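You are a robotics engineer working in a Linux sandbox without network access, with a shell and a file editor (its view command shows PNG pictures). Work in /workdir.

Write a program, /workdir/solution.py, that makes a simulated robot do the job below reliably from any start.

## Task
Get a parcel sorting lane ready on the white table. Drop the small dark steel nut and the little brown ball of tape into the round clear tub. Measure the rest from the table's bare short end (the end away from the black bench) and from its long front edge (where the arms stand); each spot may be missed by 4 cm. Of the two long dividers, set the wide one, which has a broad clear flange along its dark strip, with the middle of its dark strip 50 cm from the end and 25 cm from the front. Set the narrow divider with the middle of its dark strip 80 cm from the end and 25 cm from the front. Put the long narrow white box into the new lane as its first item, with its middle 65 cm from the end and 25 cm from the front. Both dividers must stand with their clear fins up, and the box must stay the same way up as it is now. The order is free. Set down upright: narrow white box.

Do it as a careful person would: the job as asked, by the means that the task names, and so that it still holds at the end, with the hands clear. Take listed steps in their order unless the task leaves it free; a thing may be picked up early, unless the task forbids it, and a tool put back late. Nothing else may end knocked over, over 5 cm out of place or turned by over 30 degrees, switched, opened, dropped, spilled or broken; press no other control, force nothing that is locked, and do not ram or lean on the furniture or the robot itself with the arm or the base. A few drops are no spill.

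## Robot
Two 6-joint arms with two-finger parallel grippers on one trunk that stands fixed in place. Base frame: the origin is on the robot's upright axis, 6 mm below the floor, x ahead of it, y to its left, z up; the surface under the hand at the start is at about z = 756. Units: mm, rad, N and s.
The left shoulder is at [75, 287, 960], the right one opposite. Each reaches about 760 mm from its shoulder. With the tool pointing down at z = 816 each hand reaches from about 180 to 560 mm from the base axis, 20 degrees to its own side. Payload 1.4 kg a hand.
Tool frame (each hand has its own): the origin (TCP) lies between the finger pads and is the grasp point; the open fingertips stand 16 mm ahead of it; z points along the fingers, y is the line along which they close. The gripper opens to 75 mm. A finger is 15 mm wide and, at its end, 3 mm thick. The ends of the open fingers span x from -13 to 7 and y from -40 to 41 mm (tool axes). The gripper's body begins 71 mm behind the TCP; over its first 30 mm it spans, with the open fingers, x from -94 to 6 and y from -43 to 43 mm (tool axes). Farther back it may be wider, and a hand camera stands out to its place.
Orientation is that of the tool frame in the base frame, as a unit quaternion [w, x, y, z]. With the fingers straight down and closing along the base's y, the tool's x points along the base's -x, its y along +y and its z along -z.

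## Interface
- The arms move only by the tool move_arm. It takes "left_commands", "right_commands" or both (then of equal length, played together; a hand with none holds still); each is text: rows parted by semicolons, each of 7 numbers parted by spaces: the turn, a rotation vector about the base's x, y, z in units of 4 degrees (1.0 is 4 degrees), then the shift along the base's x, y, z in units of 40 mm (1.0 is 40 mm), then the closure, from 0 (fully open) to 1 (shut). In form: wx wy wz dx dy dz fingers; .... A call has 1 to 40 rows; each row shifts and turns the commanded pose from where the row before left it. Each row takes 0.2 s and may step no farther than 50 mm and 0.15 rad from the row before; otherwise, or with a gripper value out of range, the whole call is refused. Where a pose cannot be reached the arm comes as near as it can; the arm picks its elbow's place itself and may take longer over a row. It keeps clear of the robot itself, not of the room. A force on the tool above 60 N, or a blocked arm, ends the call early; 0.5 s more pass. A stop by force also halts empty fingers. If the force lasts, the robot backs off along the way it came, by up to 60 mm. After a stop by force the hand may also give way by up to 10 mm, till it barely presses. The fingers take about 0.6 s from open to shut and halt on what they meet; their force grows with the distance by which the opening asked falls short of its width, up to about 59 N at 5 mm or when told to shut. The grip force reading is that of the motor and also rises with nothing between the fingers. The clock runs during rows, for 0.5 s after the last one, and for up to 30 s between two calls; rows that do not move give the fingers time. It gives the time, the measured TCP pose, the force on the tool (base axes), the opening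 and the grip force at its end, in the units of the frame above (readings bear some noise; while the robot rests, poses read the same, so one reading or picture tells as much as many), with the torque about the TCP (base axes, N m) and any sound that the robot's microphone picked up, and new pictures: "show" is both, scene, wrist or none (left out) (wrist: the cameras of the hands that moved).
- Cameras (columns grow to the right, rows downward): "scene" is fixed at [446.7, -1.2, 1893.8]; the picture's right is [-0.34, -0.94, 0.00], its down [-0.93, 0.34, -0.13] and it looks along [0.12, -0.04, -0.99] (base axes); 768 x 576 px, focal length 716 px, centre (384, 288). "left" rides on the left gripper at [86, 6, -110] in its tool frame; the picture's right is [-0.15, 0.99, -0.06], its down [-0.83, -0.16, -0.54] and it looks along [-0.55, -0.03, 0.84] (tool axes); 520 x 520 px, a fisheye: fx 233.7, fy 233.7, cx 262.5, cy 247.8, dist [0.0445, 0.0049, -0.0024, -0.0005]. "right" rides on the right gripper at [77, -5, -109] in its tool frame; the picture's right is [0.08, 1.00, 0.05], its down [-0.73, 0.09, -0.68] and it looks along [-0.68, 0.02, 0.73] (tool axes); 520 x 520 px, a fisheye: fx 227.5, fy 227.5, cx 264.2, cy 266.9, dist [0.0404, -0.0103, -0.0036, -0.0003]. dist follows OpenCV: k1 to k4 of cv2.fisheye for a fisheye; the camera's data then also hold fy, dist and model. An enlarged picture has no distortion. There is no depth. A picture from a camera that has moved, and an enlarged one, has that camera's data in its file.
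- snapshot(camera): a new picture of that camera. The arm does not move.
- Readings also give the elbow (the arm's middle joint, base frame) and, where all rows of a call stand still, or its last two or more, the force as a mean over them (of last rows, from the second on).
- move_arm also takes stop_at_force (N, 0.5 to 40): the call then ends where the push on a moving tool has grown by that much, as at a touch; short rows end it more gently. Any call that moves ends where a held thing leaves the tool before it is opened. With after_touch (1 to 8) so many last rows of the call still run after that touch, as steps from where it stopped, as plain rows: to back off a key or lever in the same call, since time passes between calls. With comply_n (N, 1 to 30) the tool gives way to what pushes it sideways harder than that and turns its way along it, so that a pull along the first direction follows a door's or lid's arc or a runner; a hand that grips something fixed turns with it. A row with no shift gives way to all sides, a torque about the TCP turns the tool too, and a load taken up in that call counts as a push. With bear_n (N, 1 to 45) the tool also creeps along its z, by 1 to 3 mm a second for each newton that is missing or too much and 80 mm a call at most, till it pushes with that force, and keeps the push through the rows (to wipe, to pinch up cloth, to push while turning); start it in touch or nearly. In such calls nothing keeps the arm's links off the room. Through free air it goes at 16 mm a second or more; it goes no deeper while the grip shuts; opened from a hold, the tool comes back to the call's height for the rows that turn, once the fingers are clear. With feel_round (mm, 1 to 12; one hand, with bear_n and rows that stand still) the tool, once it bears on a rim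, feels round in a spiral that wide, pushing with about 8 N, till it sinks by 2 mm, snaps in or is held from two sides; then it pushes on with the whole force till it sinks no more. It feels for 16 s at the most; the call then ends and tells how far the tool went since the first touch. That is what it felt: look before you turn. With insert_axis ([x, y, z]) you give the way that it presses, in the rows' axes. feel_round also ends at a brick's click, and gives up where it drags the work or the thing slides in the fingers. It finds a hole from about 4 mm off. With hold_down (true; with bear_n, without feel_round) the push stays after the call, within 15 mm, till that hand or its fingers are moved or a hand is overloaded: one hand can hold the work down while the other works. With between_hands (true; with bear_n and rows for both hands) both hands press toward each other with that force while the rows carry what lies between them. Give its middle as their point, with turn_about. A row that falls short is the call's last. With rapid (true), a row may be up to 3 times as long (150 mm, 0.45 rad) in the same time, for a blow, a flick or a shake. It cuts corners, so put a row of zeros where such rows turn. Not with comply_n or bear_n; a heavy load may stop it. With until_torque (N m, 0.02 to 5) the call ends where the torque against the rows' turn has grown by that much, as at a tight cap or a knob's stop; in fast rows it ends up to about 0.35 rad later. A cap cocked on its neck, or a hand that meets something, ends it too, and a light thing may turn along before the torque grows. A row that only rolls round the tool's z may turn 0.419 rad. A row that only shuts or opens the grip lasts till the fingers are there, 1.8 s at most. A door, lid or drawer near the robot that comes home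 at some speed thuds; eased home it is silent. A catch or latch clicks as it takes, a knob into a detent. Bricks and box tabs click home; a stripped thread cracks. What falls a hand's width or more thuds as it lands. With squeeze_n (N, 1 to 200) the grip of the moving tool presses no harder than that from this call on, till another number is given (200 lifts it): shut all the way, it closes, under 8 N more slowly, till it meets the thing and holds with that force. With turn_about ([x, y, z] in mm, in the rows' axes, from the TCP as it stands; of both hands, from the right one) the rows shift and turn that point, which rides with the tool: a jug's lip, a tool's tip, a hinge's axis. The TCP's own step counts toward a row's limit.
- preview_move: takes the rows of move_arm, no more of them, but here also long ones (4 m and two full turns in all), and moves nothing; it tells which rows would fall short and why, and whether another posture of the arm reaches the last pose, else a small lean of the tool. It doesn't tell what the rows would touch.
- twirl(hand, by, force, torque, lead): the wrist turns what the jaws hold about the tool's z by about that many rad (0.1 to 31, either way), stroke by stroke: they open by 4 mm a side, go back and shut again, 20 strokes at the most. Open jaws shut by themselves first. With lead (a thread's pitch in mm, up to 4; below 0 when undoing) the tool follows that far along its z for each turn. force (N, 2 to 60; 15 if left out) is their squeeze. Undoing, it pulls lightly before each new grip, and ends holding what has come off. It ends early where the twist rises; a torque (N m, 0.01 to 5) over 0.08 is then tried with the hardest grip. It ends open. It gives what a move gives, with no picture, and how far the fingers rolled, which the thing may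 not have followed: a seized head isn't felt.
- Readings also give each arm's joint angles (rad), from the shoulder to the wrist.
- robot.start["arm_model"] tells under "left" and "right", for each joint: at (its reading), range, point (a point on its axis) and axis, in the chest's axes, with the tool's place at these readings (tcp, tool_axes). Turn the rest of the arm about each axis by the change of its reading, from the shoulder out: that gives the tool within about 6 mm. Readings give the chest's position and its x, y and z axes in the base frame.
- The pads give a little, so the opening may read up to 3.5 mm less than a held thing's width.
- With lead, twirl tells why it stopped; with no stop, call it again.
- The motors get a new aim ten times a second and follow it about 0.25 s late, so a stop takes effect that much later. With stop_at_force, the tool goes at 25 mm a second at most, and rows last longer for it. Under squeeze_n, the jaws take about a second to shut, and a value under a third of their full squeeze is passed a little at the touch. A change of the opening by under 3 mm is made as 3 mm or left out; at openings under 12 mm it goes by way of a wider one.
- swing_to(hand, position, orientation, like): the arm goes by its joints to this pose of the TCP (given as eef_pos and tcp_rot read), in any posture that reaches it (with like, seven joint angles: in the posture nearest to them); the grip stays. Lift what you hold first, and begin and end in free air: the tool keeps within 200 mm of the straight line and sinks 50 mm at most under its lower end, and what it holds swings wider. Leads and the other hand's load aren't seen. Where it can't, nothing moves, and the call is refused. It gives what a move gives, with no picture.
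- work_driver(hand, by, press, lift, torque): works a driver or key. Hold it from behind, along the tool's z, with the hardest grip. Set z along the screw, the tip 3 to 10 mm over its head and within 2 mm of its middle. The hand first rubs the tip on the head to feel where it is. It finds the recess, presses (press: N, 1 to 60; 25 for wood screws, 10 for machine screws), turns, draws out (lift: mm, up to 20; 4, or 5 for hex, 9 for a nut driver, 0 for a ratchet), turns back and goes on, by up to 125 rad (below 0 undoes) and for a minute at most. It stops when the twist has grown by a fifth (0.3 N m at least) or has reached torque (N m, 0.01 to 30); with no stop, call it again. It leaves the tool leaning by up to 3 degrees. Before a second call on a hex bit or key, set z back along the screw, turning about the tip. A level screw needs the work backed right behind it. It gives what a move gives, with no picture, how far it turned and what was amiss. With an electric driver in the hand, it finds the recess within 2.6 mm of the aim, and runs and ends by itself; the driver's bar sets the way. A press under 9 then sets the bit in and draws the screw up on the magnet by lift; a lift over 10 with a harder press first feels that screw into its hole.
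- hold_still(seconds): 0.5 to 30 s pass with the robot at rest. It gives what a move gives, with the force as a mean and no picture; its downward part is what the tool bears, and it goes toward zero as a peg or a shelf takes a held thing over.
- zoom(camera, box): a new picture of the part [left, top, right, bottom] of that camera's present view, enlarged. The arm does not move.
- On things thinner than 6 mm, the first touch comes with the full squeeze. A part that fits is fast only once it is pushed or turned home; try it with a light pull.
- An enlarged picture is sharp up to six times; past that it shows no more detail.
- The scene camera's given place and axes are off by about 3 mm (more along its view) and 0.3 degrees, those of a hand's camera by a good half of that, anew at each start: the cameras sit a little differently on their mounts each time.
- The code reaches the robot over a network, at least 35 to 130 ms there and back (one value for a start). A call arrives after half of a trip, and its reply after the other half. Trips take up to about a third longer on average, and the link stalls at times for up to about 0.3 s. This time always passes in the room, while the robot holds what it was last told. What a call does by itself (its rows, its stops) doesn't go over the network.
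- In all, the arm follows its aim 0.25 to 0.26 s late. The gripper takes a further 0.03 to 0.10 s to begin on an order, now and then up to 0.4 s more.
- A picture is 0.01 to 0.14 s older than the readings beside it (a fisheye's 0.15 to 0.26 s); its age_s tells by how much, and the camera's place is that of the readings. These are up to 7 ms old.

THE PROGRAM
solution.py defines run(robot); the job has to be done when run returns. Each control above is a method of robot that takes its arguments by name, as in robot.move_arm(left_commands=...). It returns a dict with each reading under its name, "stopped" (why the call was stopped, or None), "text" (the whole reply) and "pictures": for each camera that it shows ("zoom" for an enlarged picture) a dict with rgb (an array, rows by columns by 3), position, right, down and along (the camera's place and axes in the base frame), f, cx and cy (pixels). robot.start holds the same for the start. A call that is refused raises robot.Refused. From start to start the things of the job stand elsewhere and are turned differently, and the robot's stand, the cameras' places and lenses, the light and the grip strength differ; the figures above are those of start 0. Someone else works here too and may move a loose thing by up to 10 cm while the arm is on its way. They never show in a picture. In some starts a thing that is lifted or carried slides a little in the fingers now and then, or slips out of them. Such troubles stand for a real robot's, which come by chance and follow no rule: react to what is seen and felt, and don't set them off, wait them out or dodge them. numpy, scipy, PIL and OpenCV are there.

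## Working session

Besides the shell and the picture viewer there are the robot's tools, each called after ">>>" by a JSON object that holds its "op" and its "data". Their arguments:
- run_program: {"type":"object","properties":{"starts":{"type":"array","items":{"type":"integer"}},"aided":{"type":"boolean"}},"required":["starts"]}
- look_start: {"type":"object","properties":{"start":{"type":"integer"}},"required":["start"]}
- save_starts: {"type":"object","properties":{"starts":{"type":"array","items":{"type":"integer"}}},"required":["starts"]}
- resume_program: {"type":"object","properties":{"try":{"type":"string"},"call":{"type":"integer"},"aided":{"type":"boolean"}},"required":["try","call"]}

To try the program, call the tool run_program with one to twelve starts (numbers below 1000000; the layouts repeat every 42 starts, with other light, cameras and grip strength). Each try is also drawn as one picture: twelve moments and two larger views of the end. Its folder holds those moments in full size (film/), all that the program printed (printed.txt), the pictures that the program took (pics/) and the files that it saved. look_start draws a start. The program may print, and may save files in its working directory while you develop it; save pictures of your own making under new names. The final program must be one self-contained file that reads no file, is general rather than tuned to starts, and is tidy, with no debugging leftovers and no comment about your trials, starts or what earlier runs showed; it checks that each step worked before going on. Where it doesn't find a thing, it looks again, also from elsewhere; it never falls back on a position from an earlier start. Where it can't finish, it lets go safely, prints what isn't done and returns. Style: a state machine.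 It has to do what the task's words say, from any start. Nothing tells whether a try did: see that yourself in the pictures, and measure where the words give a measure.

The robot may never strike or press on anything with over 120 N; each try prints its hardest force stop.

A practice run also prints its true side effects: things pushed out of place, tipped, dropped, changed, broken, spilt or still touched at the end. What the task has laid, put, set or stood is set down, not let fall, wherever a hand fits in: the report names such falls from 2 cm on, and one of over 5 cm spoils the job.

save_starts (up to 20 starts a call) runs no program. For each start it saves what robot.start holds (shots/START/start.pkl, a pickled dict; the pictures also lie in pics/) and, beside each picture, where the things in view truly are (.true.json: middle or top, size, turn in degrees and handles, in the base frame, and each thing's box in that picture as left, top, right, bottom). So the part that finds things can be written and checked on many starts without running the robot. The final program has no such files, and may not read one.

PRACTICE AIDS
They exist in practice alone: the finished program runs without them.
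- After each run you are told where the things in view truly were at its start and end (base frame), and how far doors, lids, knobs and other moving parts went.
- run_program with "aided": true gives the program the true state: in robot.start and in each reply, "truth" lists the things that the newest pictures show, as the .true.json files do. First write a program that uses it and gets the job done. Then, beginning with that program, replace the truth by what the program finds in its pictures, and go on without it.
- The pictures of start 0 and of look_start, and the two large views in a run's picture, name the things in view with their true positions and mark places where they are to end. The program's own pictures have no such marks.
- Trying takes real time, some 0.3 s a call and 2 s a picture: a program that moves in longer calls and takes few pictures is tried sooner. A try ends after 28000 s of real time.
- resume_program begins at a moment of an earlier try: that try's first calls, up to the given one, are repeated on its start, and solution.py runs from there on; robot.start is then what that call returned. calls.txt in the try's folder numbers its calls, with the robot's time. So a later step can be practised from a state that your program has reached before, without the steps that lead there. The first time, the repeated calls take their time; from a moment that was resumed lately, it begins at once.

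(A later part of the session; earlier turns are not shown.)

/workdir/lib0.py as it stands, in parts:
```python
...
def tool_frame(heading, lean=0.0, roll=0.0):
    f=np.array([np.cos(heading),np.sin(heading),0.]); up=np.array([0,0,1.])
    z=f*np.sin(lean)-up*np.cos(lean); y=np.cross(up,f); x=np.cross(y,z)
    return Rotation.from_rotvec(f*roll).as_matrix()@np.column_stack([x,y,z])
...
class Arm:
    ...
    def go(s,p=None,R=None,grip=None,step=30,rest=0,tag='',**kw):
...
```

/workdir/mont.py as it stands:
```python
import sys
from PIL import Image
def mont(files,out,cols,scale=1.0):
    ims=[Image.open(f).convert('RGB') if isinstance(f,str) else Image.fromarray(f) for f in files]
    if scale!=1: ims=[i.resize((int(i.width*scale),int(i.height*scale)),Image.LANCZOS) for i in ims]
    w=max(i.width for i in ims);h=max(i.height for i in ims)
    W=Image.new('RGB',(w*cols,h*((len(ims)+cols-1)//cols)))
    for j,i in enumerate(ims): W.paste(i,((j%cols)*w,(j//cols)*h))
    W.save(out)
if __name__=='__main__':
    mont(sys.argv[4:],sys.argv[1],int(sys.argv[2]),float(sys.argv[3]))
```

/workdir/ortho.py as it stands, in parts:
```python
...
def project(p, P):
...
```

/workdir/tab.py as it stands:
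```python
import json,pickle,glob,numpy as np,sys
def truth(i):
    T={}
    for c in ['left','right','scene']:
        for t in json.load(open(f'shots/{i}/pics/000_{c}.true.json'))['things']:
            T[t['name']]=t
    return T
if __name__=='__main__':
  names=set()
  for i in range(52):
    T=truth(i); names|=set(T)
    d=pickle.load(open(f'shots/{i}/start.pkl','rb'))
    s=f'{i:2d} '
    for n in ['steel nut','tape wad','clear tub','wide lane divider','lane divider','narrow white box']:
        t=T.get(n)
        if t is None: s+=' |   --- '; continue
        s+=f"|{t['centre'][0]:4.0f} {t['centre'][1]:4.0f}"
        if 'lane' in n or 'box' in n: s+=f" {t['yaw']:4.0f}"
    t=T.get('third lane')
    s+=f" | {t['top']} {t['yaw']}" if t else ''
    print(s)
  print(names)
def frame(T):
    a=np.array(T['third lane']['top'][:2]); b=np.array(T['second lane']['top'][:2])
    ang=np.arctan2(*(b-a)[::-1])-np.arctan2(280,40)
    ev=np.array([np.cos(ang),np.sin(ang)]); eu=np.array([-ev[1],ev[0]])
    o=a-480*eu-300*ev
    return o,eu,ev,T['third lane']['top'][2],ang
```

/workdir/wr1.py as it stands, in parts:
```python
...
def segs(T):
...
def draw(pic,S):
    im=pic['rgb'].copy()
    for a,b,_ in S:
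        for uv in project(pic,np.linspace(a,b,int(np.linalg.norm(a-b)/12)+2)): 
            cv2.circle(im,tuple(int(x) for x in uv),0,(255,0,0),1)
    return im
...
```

View /workdir/view/b.png

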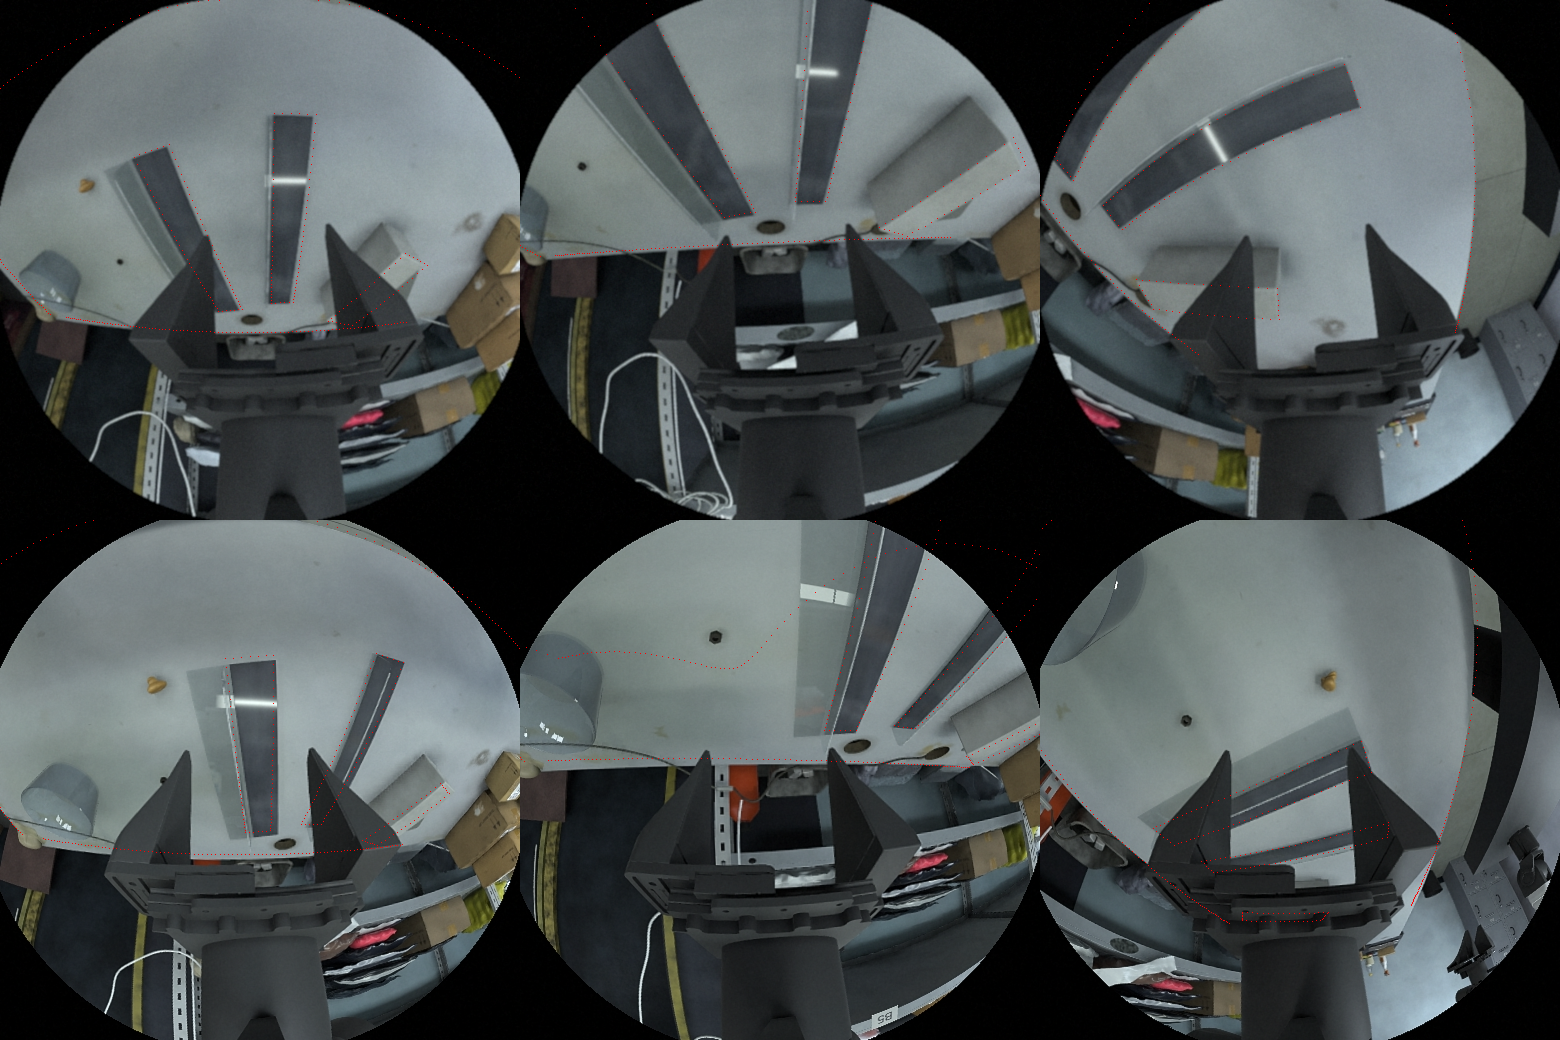

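```bash
cd /workdir; cat > wr2.py <<'E'
from wr1 import *
from scipy.spatial.transform import Rotation
from scipy.optimize import least_squares
from scipy.ndimage import map_coordinates, gaussian_filter
np.set_printoptions(suppress=True,linewidth=200)
def moved(pic,tcp,x):
    Q=Rotation.from_rotvec(np.radians(x[:3])).as_matrix(); q=dict(pic)
    q['position']=tcp+x[3:6]+Q@(pic['position']-tcp)
    for k in['right','down','along']: q[k]=Q@pic[k]
    return q
def fit(pic,tcp,R,S):
    g=gaussian_filter(np.log(pic['rgb'].mean(2)+10),0.8)
    P=[];D=[]
    for a,b,_ in S:
        n=int(np.linalg.norm(a-b)/8)+2; P+=list(np.linspace(a,b,n)[1:-1]); D+=[(b-a)/np.linalg.norm(b-a)]*(n-2)
    P=np.array(P);D=np.array(D)
    pol=np.concatenate([[s]*(int(np.linalg.norm(a-b)/8)) for a,b,s in S])
    x=np.zeros(6)
    d=P-pic['position']; d/=np.linalg.norm(d,axis=1)[:,None]; ok=d@pic['along']>0.55
    P=P[ok];D=D[ok];pol=pol[ok]
    for rng in [22,14,8,5,3,3]:
        q=moved(pic,tcp,x); uv=project(q,P); t=project(q,P+D)-uv; t/=np.linalg.norm(t,axis=1)[:,None]; n=np.c_[-t[:,1],t[:,0]]
        s=np.arange(-rng,rng+.01,0.25); X=uv[:,None]+s[None,:,None]*n[:,None]
        v=map_coordinates(g,[X[...,1],X[...,0]],order=3); gr=np.gradient(v,axis=1)*4*pol[:,None]
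        k=gr.argmax(1); st=gr.max(1); tgt=uv+s[k][:,None]*n; m=st>0.05
        f=lambda x:np.r_[((project(moved(pic,tcp,x),P[m])-tgt[m])*n[m]).sum(1),x[:3]/5,x[3:]/8]
        r=least_squares(f,x,loss='cauchy',f_scale=rng/5); x=r.x
    return x,np.median(abs(r.fun)),m.sum()
if __name__=='__main__':
  for i in [0,3,12,20]:
    D=pickle.load(open(f'runs/006_start{i}/wr.pkl','rb')); S=segs(truth(i))[:-4]
    S=[(a,b,s) for k,(a,b,s) in enumerate(S)]
    print(i); ims=[]
    for side,p,R,q,pic in D:
        x,e,n=fit(pic,p,R,S); print(side[0],p.round(),x.round(1),round(e,2),n); ims.append(draw(moved(pic,p,x),S))
    mont([ims[k] for k in [0,3,4,7,10,11]],f'view/b{i}.png',3)
E
python3 wr2.py
```

```text
0
l [397. 149. 958.] [0.6 1.4 1.6 5.9 0.3 7.1] 0.28 397
l [400. 148. 891.] [-1.6  2.9  1.7  7.6  3.4 -3.6] 0.74 336
l [397. 149. 949.] [0.4 1.9 1.6 8.4 1.6 8.4] 0.28 371
l [556. 118. 929.] [-0.2  1.2  1.6 -5.1 -0.4  2.1] 0.25 326
l [450. 250. 922.] [-0.6 -0.2  1.9 -2.3  2.6 -4.4] 0.48 306
l [450. 251. 922.] [ 0.2  0.5  2.  -1.5  0.8 -3.2] 0.28 396
l [349. -50. 929.] [ 0.7  0.3  1.8  3.4  2.2 -0.7] 0.25 316
r [379. -20. 960.] [-1.7 -2.  -0.2 -0.2  3.   6.5] 0.48 322
r [380. -19. 891.] [-1.7 -2.1  0.1 -4.1  1.5  6. ] 0.28 282
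r [379. -21. 958.] [-1.7 -1.9 -0.2  0.3  2.7  7.1] 0.28 320
r [ 556. -119.  930.] [-1.4 -1.5 -0.4 -3.7  6.   2.9] 0.21 287
r [ 450. -151.  921.] [ -1.5  12.5   0.1 138.6 -52.5  51.1] 0.27 265
r [ 419. -149.  923.] [-1.9 -0.   0.1 17.2 55.2 14.9] 0.29 170
r [ 400. -299.  924.] [-2.2 -1.  -0.4 -9.8  2.8  6.7] 0.23 324
3
l [396. 148. 955.] [-0.7 -0.4  0.7  0.3  0.5  8.2] 0.28 382
l [400. 146. 892.] [-0.8 -0.5  0.7 -0.2  0.9  7.5] 0.46 326
l [401. 148. 949.] [-0.7 -0.4  0.7  0.4  0.5  7.6] 0.49 386
l [554. 119. 929.] [-0.8 -0.2  0.4 -7.2  0.5  5.1] 0.25 287
l [451. 248. 921.] [-0.8 -1.2  0.6 -1.6 -0.   5.7] 0.49 313
l [450. 252. 921.] [ 2.4  0.5  0.6 10.   0.7 18.9] 0.72 393
l [350. -49. 928.] [-0.7 -0.4  0.9 -2.6  1.9  3.6] 0.24 396
r [379. -22. 958.] [ -1.7   3.3   3.2   4.8 -11.1   0.7] 0.24 306
r [381. -18. 891.] [ -1.1   1.3   1.9  -3.  -10.5  -6.6] 0.31 309
r [379. -22. 957.] [ -1.7   3.3   3.2   5.1 -10.8   0.6] 0.25 307
r [ 558. -116.  930.] [-1.7  3.8  3.5 -2.2 -6.9 -3.6] 0.24 232
r [ 451. -151.  919.] [-0.2  3.3  2.8  6.8 -4.6 -0.5] 0.28 254
r [ 419. -148.  920.] [  -1.6   -6.7   -4.5  -34.7 -116.3  -91.4] 0.23 141
r [ 400. -298.  922.] [0.6 2.8 4.  2.2 1.7 0.5] 0.25 300
12
l [396. 146. 955.] [ 1.4  0.1  0.7 -2.1 -0.2  2.8] 0.28 305
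l [401. 146. 891.] [ 1.4  0.1  0.6 -2.   0.1  1.7] 0.51 290
l [397. 148. 949.] [ 1.5  0.2  0.7 -1.9  0.   2.1] 0.49 301
l [558. 117. 927.] [ 0.8  0.6  0.6 -4.6 -0.1  1.7] 0.26 274
l [450. 249. 919.] [ 0.5 -0.   0.6 -1.3  1.3 -3.1] 0.24 209
l [450. 251. 920.] [ 1.6  1.   0.7 10.7  2.2  4.7] 0.52 331
l [348. -48. 924.] [ 1.5 -0.3  1.   1.3  1.2 -1.4] 0.27 313
r [379. -21. 957.] [ 0.3  1.4 -1.8 -2.4 -4.3  2.3] 0.25 291
r [380. -18. 891.] [ 0.2  1.5 -1.9 -2.4 -5.1  2.4] 0.26 266
r [378. -19. 956.] [ 0.3  1.4 -1.8 -2.7 -4.6  2. ] 0.25 286
r [ 554. -120.  927.] [  2.3   3.8   0.3 -19.7 -36.1  25.3] 0.25 243
r [ 450. -150.  919.] [ 1.3  0.5 -2.4 -4.  -3.7 -1.2] 0.25 325
r [ 419. -147.  921.] [ -5.4  -3.6  -2.3 -14.2  21.6 -38.5] 0.5 217
r [ 399. -300.  921.] [ 2.   0.7 -1.3 -3.  -0.1  4.4] 0.24 308
20
l [396. 147. 947.] [-2.3  4.3  3.  31.6  6.7 17.2] 1.3 234
l [401. 148. 882.] [-0.9  7.9  1.4 25.5 -1.8 12. ] 0.47 217
l [399. 150. 940.] [ 0.6 -6.   5.7  3.1 -8.2  1.4] 0.27 315
l [558. 117. 920.] [-2.1 -5.7  6.1 -5.3 -9.6 11.3] 0.26 325
l [450. 249. 914.] [ 2.3 -5.1  5.2  4.3  5.1 -0.7] 0.27 318
l [450. 250. 913.] [ 0.8 -6.5  6.3 -4.  -1.  -1.9] 0.48 409
l [352. -51. 919.] [ -2.8  -5.8   6.1   4.1 -14.5   1.7] 0.24 308
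r [379. -19. 948.] [-1.   0.8  0.   2.2 -1.1 -2.5] 0.28 337
r [380. -19. 884.] [-1.3  1.7  0.5 17.3  0.9 -0.4] 0.67 249
r [379. -20. 947.] [-1.   0.9  0.   2.8 -1.1 -2.6] 0.26 329
r [ 556. -120.  919.] [-0.4  1.6  0.4 -2.6 -3.3 -2.8] 0.24 283
r [ 451. -150.  911.] [-3.1  5.4  1.8 45.9 13.3 14.1] 0.81 326
r [ 419. -148.  913.] [   0.5   -8.6    0.2  -56.8 -103.6  -73.8] 0.04 184
r [ 401. -300.  915.] [ 0.2  1.   0.4 -3.   0.8  0.3] 0.24 307
```

```bash
cd /workdir; cat > wr3.py <<'E'
from wr2 import *
def fk(m,q):
    M=np.eye(4)
    for j in range(7):
        a=np.array(m['axis'][j]); 
        if not a.any(): continue
        p=np.array(m['point'][j])+[0,0,959.9]; Q=Rotation.from_rotvec(a/np.linalg.norm(a)*(q[j]-m['at'][j])).as_matrix()
        A=np.eye(4);A[:3,:3]=Q;A[:3,3]=p-Q@p; M=M@A
    B=np.eye(4);B[:3,:3]=Rotation.from_matrix(np.array(m['tool_axes']).T).as_matrix();B[:3,3]=np.array(m['tcp'])+[0,0,959.9]
    return M@B
def corr(m,q,th):
    dq=np.radians(np.insert(th[:6],2,0)); A=fk(m,np.array(q)); B=fk(m,q+dq)
    return np.r_[np.degrees(Rotation.from_matrix(B[:3,:3]@A[:3,:3].T).as_rotvec()),B[:3,3]-A[:3,3]+B[:3,:3]@th[6:9]]
for i in [0,3,12,20]:
    D=pickle.load(open(f'runs/006_start{i}/wr.pkl','rb')); S=segs(truth(i))[:-4]
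    M=pickle.load(open(f'shots/{i}/start.pkl','rb'))['arm_model']
    for sd in ['left','right']:
        E=[d for d in D if d[0]==sd]; th=np.zeros(9)
        for it in range(3):
            X=[]
            for side,p,R,q,pic in E:
                x0=corr(M[sd],q,th); x,e,n=fit(moved(pic,p,x0),p+x0[3:],R,S)
                X.append(np.r_[np.degrees((Rotation.from_rotvec(np.radians(x[:3]))*Rotation.from_rotvec(np.radians(x0[:3]))).as_rotvec()),x[3:]+x0[3:]])
            W=np.array([3,3,3,.5,.5,.5])
            th=least_squares(lambda th:np.r_[np.concatenate([(corr(M[sd],e[3],th)-x)*W for e,x in zip(E,X)]),th[:6]/10,th[6:]/30],th,loss='soft_l1' if it==0 else 'cauchy').x
        print(i,sd,th.round(1))
        for e,x in zip(E,X): print('    ',x.round(1),(x-corr(M[sd],e[3],th)).round(1))
E
sed -i 's/for rng in \[22,14,8,5,3,3\]/for rng in [16,10,6,4,3,3]/' wr2.py; python3 wr3.py
```

```text
0 left [ -0.7   1.6   0.9  -1.1  -0.1   1.1  -3.3  -1.3 -20.1]
     [0.6 1.4 1.6 6.1 0.5 7.4] [ 0.3  0.1 -0.2  2.1 -0.8  0.7]
     [-1.6  2.9  1.8  7.6  3.3 -3.6] [ -1.9   1.6  -0.    6.5   0.8 -10.4]
     [0.3 2.  1.6 8.6 1.7 8.7] [ 0.   0.7 -0.2  4.5  0.4  2.1]
     [-0.2  1.2  1.6 -5.2 -0.4  2.1] [-0.  -0.1 -0.  -0.9 -3.8  0.2]
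     [-0.7 -0.3  1.9 -2.8  3.  -4.5] [ -0.6  -1.6   0.1  -6.2  -3.5 -10.4]
     [ 0.2  0.5  2.  -1.3  0.8 -3.2] [ 0.  -0.8  0.2 -1.2  0.5 -8.9]
     [ 0.8  0.4  1.8  3.5  2.  -0.5] [ 0.  -0.6  0.1  0.1  1.1 -5. ]
0 right [ 0.7  0.1  0.3 -1.   2.4  0.7  2.2  2.1 -9.2]
     [-1.7 -1.9 -0.2  0.   2.6  7.3] [-0.3  0.1 -0.1  0.2 -0.9  1.1]
     [  0.7   1.9   1.  -10.4 -29.4  40.3] [  2.    3.9   1.2  -9.9 -32.6  34.1]
     [-1.7 -1.9 -0.1  0.4  2.5  7.5] [-0.3  0.1 -0.   0.5 -1.   1.4]
     [-1.3 -1.4 -0.4 -3.4  5.9  2.8] [ 0.1 -0.1  0.5  0.4  2.1 -3.6]
     [-2.1 -1.9 -0.2  0.9 -0.9  6.6] [-0.2 -0.3 -0.3  0.6 -0.3 -1.7]
     [-1.9  0.1  0.1 18.5 54.8 15.9] [ 0.2  1.4  0.  14.3 52.6 10.3]
     [-2.2 -1.  -0.4 -9.9  2.9  6.6] [ 0.  -0.3 -0.  -8.7  2.3 -0.4]
3 left [ -0.4   0.1   1.8  -2.6  -0.5   0.4   2.5   0.9 -15.9]
     [-0.7 -0.5  0.7  0.2  0.5  8. ] [ 0.  -0.  -0.   0.8 -0.2  1.2]
     [-0.8 -0.5  0.7 -0.3  0.9  7.4] [-0.  -0.  -0.   2.3 -0.6  0.4]
     [-0.7 -0.4  0.7  0.4  0.5  7.6] [ 0.   0.1  0.   0.9 -0.2  0.7]
     [-0.8 -0.2  0.4 -7.2  0.5  5.1] [ 0.   0.3 -0.1 -1.2 -1.3  0.4]
     [-0.7 -1.1  0.6 -0.8 -0.5  5.9] [-0.2 -0.5 -0.2 -1.8  0.4 -1.6]
     [-1.6 -1.6  1.8 -5.   5.8 -0.2] [-0.9 -1.   1.1 -7.1  2.3 -6.9]
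     [-0.7 -0.4  0.9 -2.6  1.9  3.6] [ 0.2 -0.4  0.2 -0.8  2.7 -2.9]
3 right [ -0.5  -0.1   2.    1.3  -1.2  -3.6 -14.    0.3  -5.9]
     [ -1.7   3.2   3.2   4.5 -11.    0.4] [-0.4 -0.1  0.   0.6 -1.4  0.8]
     [ -1.2   1.4   2.   -2.5 -11.2  -4.9] [ 0.1 -1.9 -1.2 -4.7 -0.1 -4.6]
     [ -1.7   3.3   3.2   4.8 -10.6   0.2] [-0.4 -0.   0.   0.9 -1.   0.5]
     [-1.7  3.7  3.5 -2.2 -6.6 -4. ] [ 0.1  0.3  0.3 -0.6  0.8 -2.9]
     [ 0.   2.   2.7 -6.2  6.  -9.7] [ 0.1 -1.5 -0.3 -0.6 -0.5 -8.3]
     [   0.4   -8.8    1.1  -50.6 -191.8 -110.2] [   0.   -12.3   -1.9  -40.6 -174.2 -109.1]
     [0.6 3.  3.7 0.8 1.8 0.9] [-0.  -0.2  0.4  3.5  3.1  1.4]
12 left [ 0.2  0.2  0.2  0.4  1.3  0.9 -0.1 -1.9 -4.3]
     [ 1.4  0.1  0.7 -2.2 -0.1  2.7] [-0.  -0.1 -0.  -0.2 -0.6  0.5]
     [ 1.4  0.1  0.6 -2.   0.2  1.7] [-0.  -0.2 -0.1  0.5 -0.5 -0.5]
     [ 1.4  0.2  0.7 -1.9  0.2  2.1] [-0.  -0.1 -0.   0.1 -0.2 -0.2]
     [ 0.8  0.5  0.6 -5.4 -0.2  1.7] [-0.1  0.2 -0.4 -1.4 -0.1  0.9]
     [ 0.5 -0.   0.6 -1.3  1.3 -3. ] [-0.9 -0.8  0.1 -0.7  0.1 -4.5]
     [ 1.7  1.   0.7 11.5  2.2  4.9] [ 0.2  0.5  0.1 15.9  0.7  1.6]
     [ 1.5 -0.3  1.   1.3  1.1 -1.4] [ 0.2  0.1  0.3  2.4  0.3 -3.1]
12 right [-0.9 -0.2 -0.8  1.6 -1.6  1.   0.9 -0.8  2.4]
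     [ 0.3  1.4 -1.8 -2.4 -4.5  2.3] [-0.6 -0.1 -0.   0.2 -0.5 -0.4]
     [ 0.2  1.5 -1.9 -2.4 -5.1  2.4] [-0.7 -0.1 -0.1 -0.7 -1.7 -0.3]
     [ 0.3  1.4 -1.8 -2.7 -4.8  2. ] [-0.6 -0.2 -0.  -0.2 -0.8 -0.7]
     [  2.3   3.8   0.3 -19.7 -36.   25.3] [  0.8   2.6   1.4 -17.9 -31.3  24.5]
     [ 1.3  0.5 -2.3 -3.9 -3.7 -1.2] [ 0.1 -0.8 -0.4 -0.6  0.6 -3. ]
     [ 1.4  1.4 -1.5 -0.1 -1.   5.2] [0.1 0.2 0.4 2.2 0.3 1.8]
     [ 2.   0.7 -1.4 -3.2  0.   4.3] [ 0.3 -0.1  0.2  0.3  0.7  2.6]
20 left [ 1.  -3.6  6.4 -7.7  3.5  6.3  2.1 -4.9 -7.1]
     [ 0.4 -5.9  5.7  2.6 -8.   2. ] [-0.  -0.   0.  -0.9  0.3  1.9]
     [ 0.3 -5.9  5.8  3.1 -7.9  2. ] [-0.1 -0.   0.   2.1 -0.6  0.5]
     [ 0.5 -5.9  5.7  3.1 -8.   1.6] [ 0.   0.   0.  -0.2  0.2  1.5]
     [ -2.1  -6.4   5.9 -19.3 -10.8  12. ] [  0.1  -0.7  -0.2 -21.4   0.8  -0.2]
     [ 2.3 -5.1  5.2  4.4  5.1 -0.7] [-0.8  0.1 -0.2 -7.5  7.  -1.6]
     [ 0.8 -6.6  6.3 -4.6 -0.8 -1.8] [-1.3 -0.9  0.9 -0.2 -0.4 -5.8]
     [ -2.8  -5.7   6.2   3.5 -15.8   2.8] [ 0.3 -0.1  0.4 -0.5 -1.5 -3.8]
20 right [-0.4  0.7  1.4 -1.2 -0.3 -0.6 -2.4  1.6 -9. ]
     [-1.   0.8  0.   2.2 -1.1 -2.5] [-0.6 -0.2 -0.2 -0.5 -0.1 -0.6]
     [-1.5  4.1  1.9 13.3 -1.8  3.4] [-1.1  3.2  1.7 12.5  0.7  5.2]
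     [-1.   0.9  0.   2.8 -1.  -2.7] [-0.6 -0.1 -0.2  0.1 -0.  -0.8]
     [-0.4  1.6  0.4 -2.5 -3.3 -2.8] [ 0.   0.6  0.2 -0.  -0.9  1. ]
     [ 0.1  0.6 -0.4 -0.2 -0.3 -4.4] [ 0.2 -0.5 -0.6  0.7 -0.  -2.2]
     [   0.5   -8.6    0.2  -56.8 -103.6  -73.9] [  0.4  -9.6   0.1 -57.4 -99.1 -72.4]
     [ 0.2  1.   0.4 -2.9  0.9  0.3] [ 0.   0.   0.2 -0.6  1.4  1. ]
```

```bash
cd /workdir; cat lib0.py > solution.py; cat >> solution.py <<'E'
def run(robot):
    np.set_printoptions(suppress=True)
    def tr(n,r=None):
        r=r or robot.snapshot(camera='scene')
        for t in r['truth']:
            if t['name']==n: print('   TRUE',n,t['centre'],t['yaw'],t['tilt'],t['foot_top_z']); return t
    z=tr('clear tub',robot.start)['foot_top_z'][0]
    R=Arm(robot,'right');L=Arm(robot,'left')
    R.go([200,-520,1000],tool_frame(-0.8,0.1))
    for name,fin,offs in [('lane divider',26,[0,50,120]),('wide lane divider',9,[0,50,120])]:
      for off in offs:
        t=tr(name,L.go([350,200,z+200],show='wrist'))
        a=np.radians(t['yaw']); ex=np.array([np.cos(a),np.sin(a),0]); ey=np.array([-ex[1],ex[0],0])
        g=np.r_[t['centre'][:2],z]+fin*ex-off*ey
        L.go(g+[0,0,100],tool_frame(a+np.pi/2,0.3),grip=0.3)
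        L.go(g+[0,0,5],step=10,show='wrist')
        h=L.p[2]-z
        L.go(g+[0,0,h+10]); 
        tr(name,L.go(grip=1,rest=2,show='wrist',tag=f'{name} {off}'))
        tr(name,L.go(g+[0,0,h+45],step=5,rest=3,show='wrist'))
        tr(name,L.go(rest=10,show='wrist'))
        L.go(g+[0,0,h],step=5)
        L.go(grip=0.3)
        L.go(g+[0,0,100])
    name='narrow white box'
    for sq,off in [(8,0),(15,30),(25,60)]:
        t=tr(name,L.go([350,300,z+200],show='wrist'))
        a=np.radians(t['yaw']+90); a=(a+np.pi/2)%np.pi-np.pi/2; ey=np.array([np.cos(a),np.sin(a),0])
        g=np.r_[t['centre'][:2],t['foot_top_z'][1]]-off*ey
        L.go(g+[0,0,45],tool_frame(a,0.3),grip=0,show='wrist')
        L.go(g+[0,0,-30],step=8,show='wrist')
        tr(name,L.go(grip=1,rest=2,squeeze_n=sq,show='wrist',tag=f'box {sq} {off}'))
        tr(name,L.go(g+[0,0,10],step=5,rest=3,show='wrist'))
        L.go(g+[0,0,-32],step=5)
        L.go(grip=0)
        L.go(g+[0,0,50])
E
```

```text
(no output)
```

>>> {"op": "run_program", "data": {"starts": [40], "aided": true}}

```text
start 40: the program ran to its end; ended at 168 s after 85 calls; force stops 0; side effects: white box broken; picture: runs/007_start40/film.png
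truly, at the start (base frame, mm): steel nut middle [352.0, -211.0, 757.0], turned -5.0 degrees; clear tub middle [598.0, -275.0, 790.0], turned 158.0 degrees; tape wad middle [393.0, -15.0, 763.0], turned -32.0 degrees; wide lane divider middle [441.0, 106.0, 777.0], turned -97.0 degrees; third lane top [505.0, -203.0, 754.0], turned -93.0 degrees; narrow white box middle [566.0, 383.0, 795.0], turned -85.0 degrees; second lane edge top [443.0, -59.0, 754.0], turned -93.0 degrees; lane divider middle [451.0, 244.0, 777.0], turned -93.0 degrees; second lane top [561.0, 75.0, 754.0], turned -93.0 degrees
truly, at the end (base frame, mm): steel nut middle [352.0, -211.0, 757.0], turned -5.0 degrees; clear tub middle [598.0, -275.0, 790.0], turned 158.0 degrees; tape wad middle [393.0, -15.0, 763.0], turned -32.0 degrees; wide lane divider middle [444.0, 114.0, 777.0], turned -100.0 degrees; third lane top [505.0, -203.0, 754.0], turned -93.0 degrees; narrow white box middle [553.0, 377.0, 795.0], turned -87.0 degrees; second lane edge top [443.0, -59.0, 754.0], turned -93.0 degrees; lane divider middle [455.0, 242.0, 777.0], turned -96.0 degrees; second lane top [561.0, 75.0, 754.0], turned -93.0 degrees; grey plastic plate middle [721.0, 517.0, 755.0], turned -126.0 degrees; parcel middle [569.0, 802.0, 799.0], turned -82.0 degrees
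87.] err=[ -3.8  -0.4 -12.2] rot=[-0.2  1.2 -0.3] F=[-1.  -0.5 -2.5] mF=None w=74.5 ff=0.1 
 t=136.0 l cmd=[350. 300. 954.] err=[4.9 0.6 0.1] rot=[-0.5 -0.5 -0.1] F=[3.5 0.8 1.8] mF=None w=74.5 ff=0.1 
   TRUE narrow white box [560.0, 381.0, 795.0] -85.0 0 [754.0, 837.0]
 t=138.0 l cmd=[530.1 378.4 882. ] err=[-0.9  0.1  1.4] rot=[ 0.3 -0.5  0.3] F=[-10.2  -1.8  -1.9] mF=None w=74.5 ff=0.0 
 t=140.7 l cmd=[530.1 378.4 807. ] err=[0.7 0.4 5.9] rot=[ 0.3 -0.5  0.3] F=[-5.8 -1.3  1.9] mF=None w=74.5 ff=0.1 
box 15 30 t=142.9 l cmd=[530.1 378.4 807. ] err=[1.  0.3 3.7] rot=[ 0.3 -0.6  0.1] F=[-1.   0.   1.3] mF=[-0.25, -0.15, 1.32] w=58.2 ff=9.1 
   TRUE narrow white box [560.0, 381.0, 795.0] -85.0 0 [754.0, 837.0]
 t=145.7 l cmd=[530.1 378.4 847. ] err=[-12.6  -1.4 -22.1] rot=[-0.4  3.7  0.3] F=[-0.2 -0.5 -4.7] mF=[0.03, -0.5, -5.46] w=57.7 ff=13.3 
   TRUE narrow white box [545.0, 378.0, 806.0] -86.0 3 [759.0, 853.0]
 t=148.2 l cmd=[530.1 378.4 805. ] err=[-6.1 -0.1  6.1] rot=[0.1 1.4 0.2] F=[2.3 0.4 3.4] mF=None w=57.7 ff=13.7 
 t=150.0 l cmd=[530.1 378.4 805. ] err=[-6.3 -0.7  6.5] rot=[0.1 1.4 0.2] F=[-0.7  0.1  0.5] mF=[-0.39, -0.09, 0.01] w=74.8 ff=0.1 
 t=151.2 l cmd=[530.1 378.4 887. ] err=[-4.4 -0.1 -5.7] rot=[0.1 1.  0. ] F=[-8.6 -2.  -2.9] mF=None w=74.8 ff=0.0 
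 t=153.2 l cmd=[350. 300. 954.] err=[ 3.1  1.1 -0.4] rot=[-0.4 -0.2 -0.2] F=[4.4 0.6 1.4] mF=None w=74.8 ff=0.1 
   TRUE narrow white box [553.0, 379.0, 795.0] -86.0 0 [754.0, 837.0]
 t=155.0 l cmd=[493.1 374.8 882. ] err=[-0.7 -1.7  2.7] rot=[-0.  -0.3 -0.1] F=[-8.8 -1.8 -1. ] mF=None w=74.8 ff=0.1 
 t=157.7 l cmd=[493.1 374.8 807. ] err=[2.  1.  4.8] rot=[ 0.1 -0.7  0.2] F=[0.1 0.  1.6] mF=None w=74.8 ff=0.0 
box 25 60 t=159.8 l cmd=[493.1 374.8 807. ] err=[0.4 0.6 1.7] rot=[ 0.1 -0.1  0.2] F=[-7.1 -2.7  0.5] mF=[-1.12, -0.46, 1.43] w=53.8 ff=19.5 
   TRUE narrow white box [553.0, 379.0, 795.0] -86.0 0 [754.0, 837.0]
 t=162.6 l cmd=[493.1 374.8 847. ] err=[-13.9  -1.6 -17.6] rot=[-0.4  3.7  0.1] F=[-0.8 -0.2 -4.8] mF=[-1.88, -0.53, -5.01] w=49.3 ff=21.6 
   TRUE narrow white box [536.0, 376.0, 807.0] -87.0 7 [754.0, 860.0]
 t=165.0 l cmd=[493.1 374.8 805. ] err=[0.7 0.5 5.6] rot=[-0.  -0.4  0.1] F=[ 0.2 -0.3  1.3] mF=None w=49.3 ff=21.7 
 t=166.9 l cmd=[493.1 374.8 805. ] err=[ 0.7 -0.1  5.8] rot=[-0.  -0.4 -0.1] F=[-0.7  0.5  0.3] mF=[-0.09, -0.09, -0.16] w=75.0 ff=0.0 
 t=168.1 l cmd=[493.1 374.8 887. ] err=[-1.9 -0.4 -7.5] rot=[-0.2  0.8  0. ] F=[-0.9  0.  -1.5] mF=None w=75.0 ff=0.0
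```

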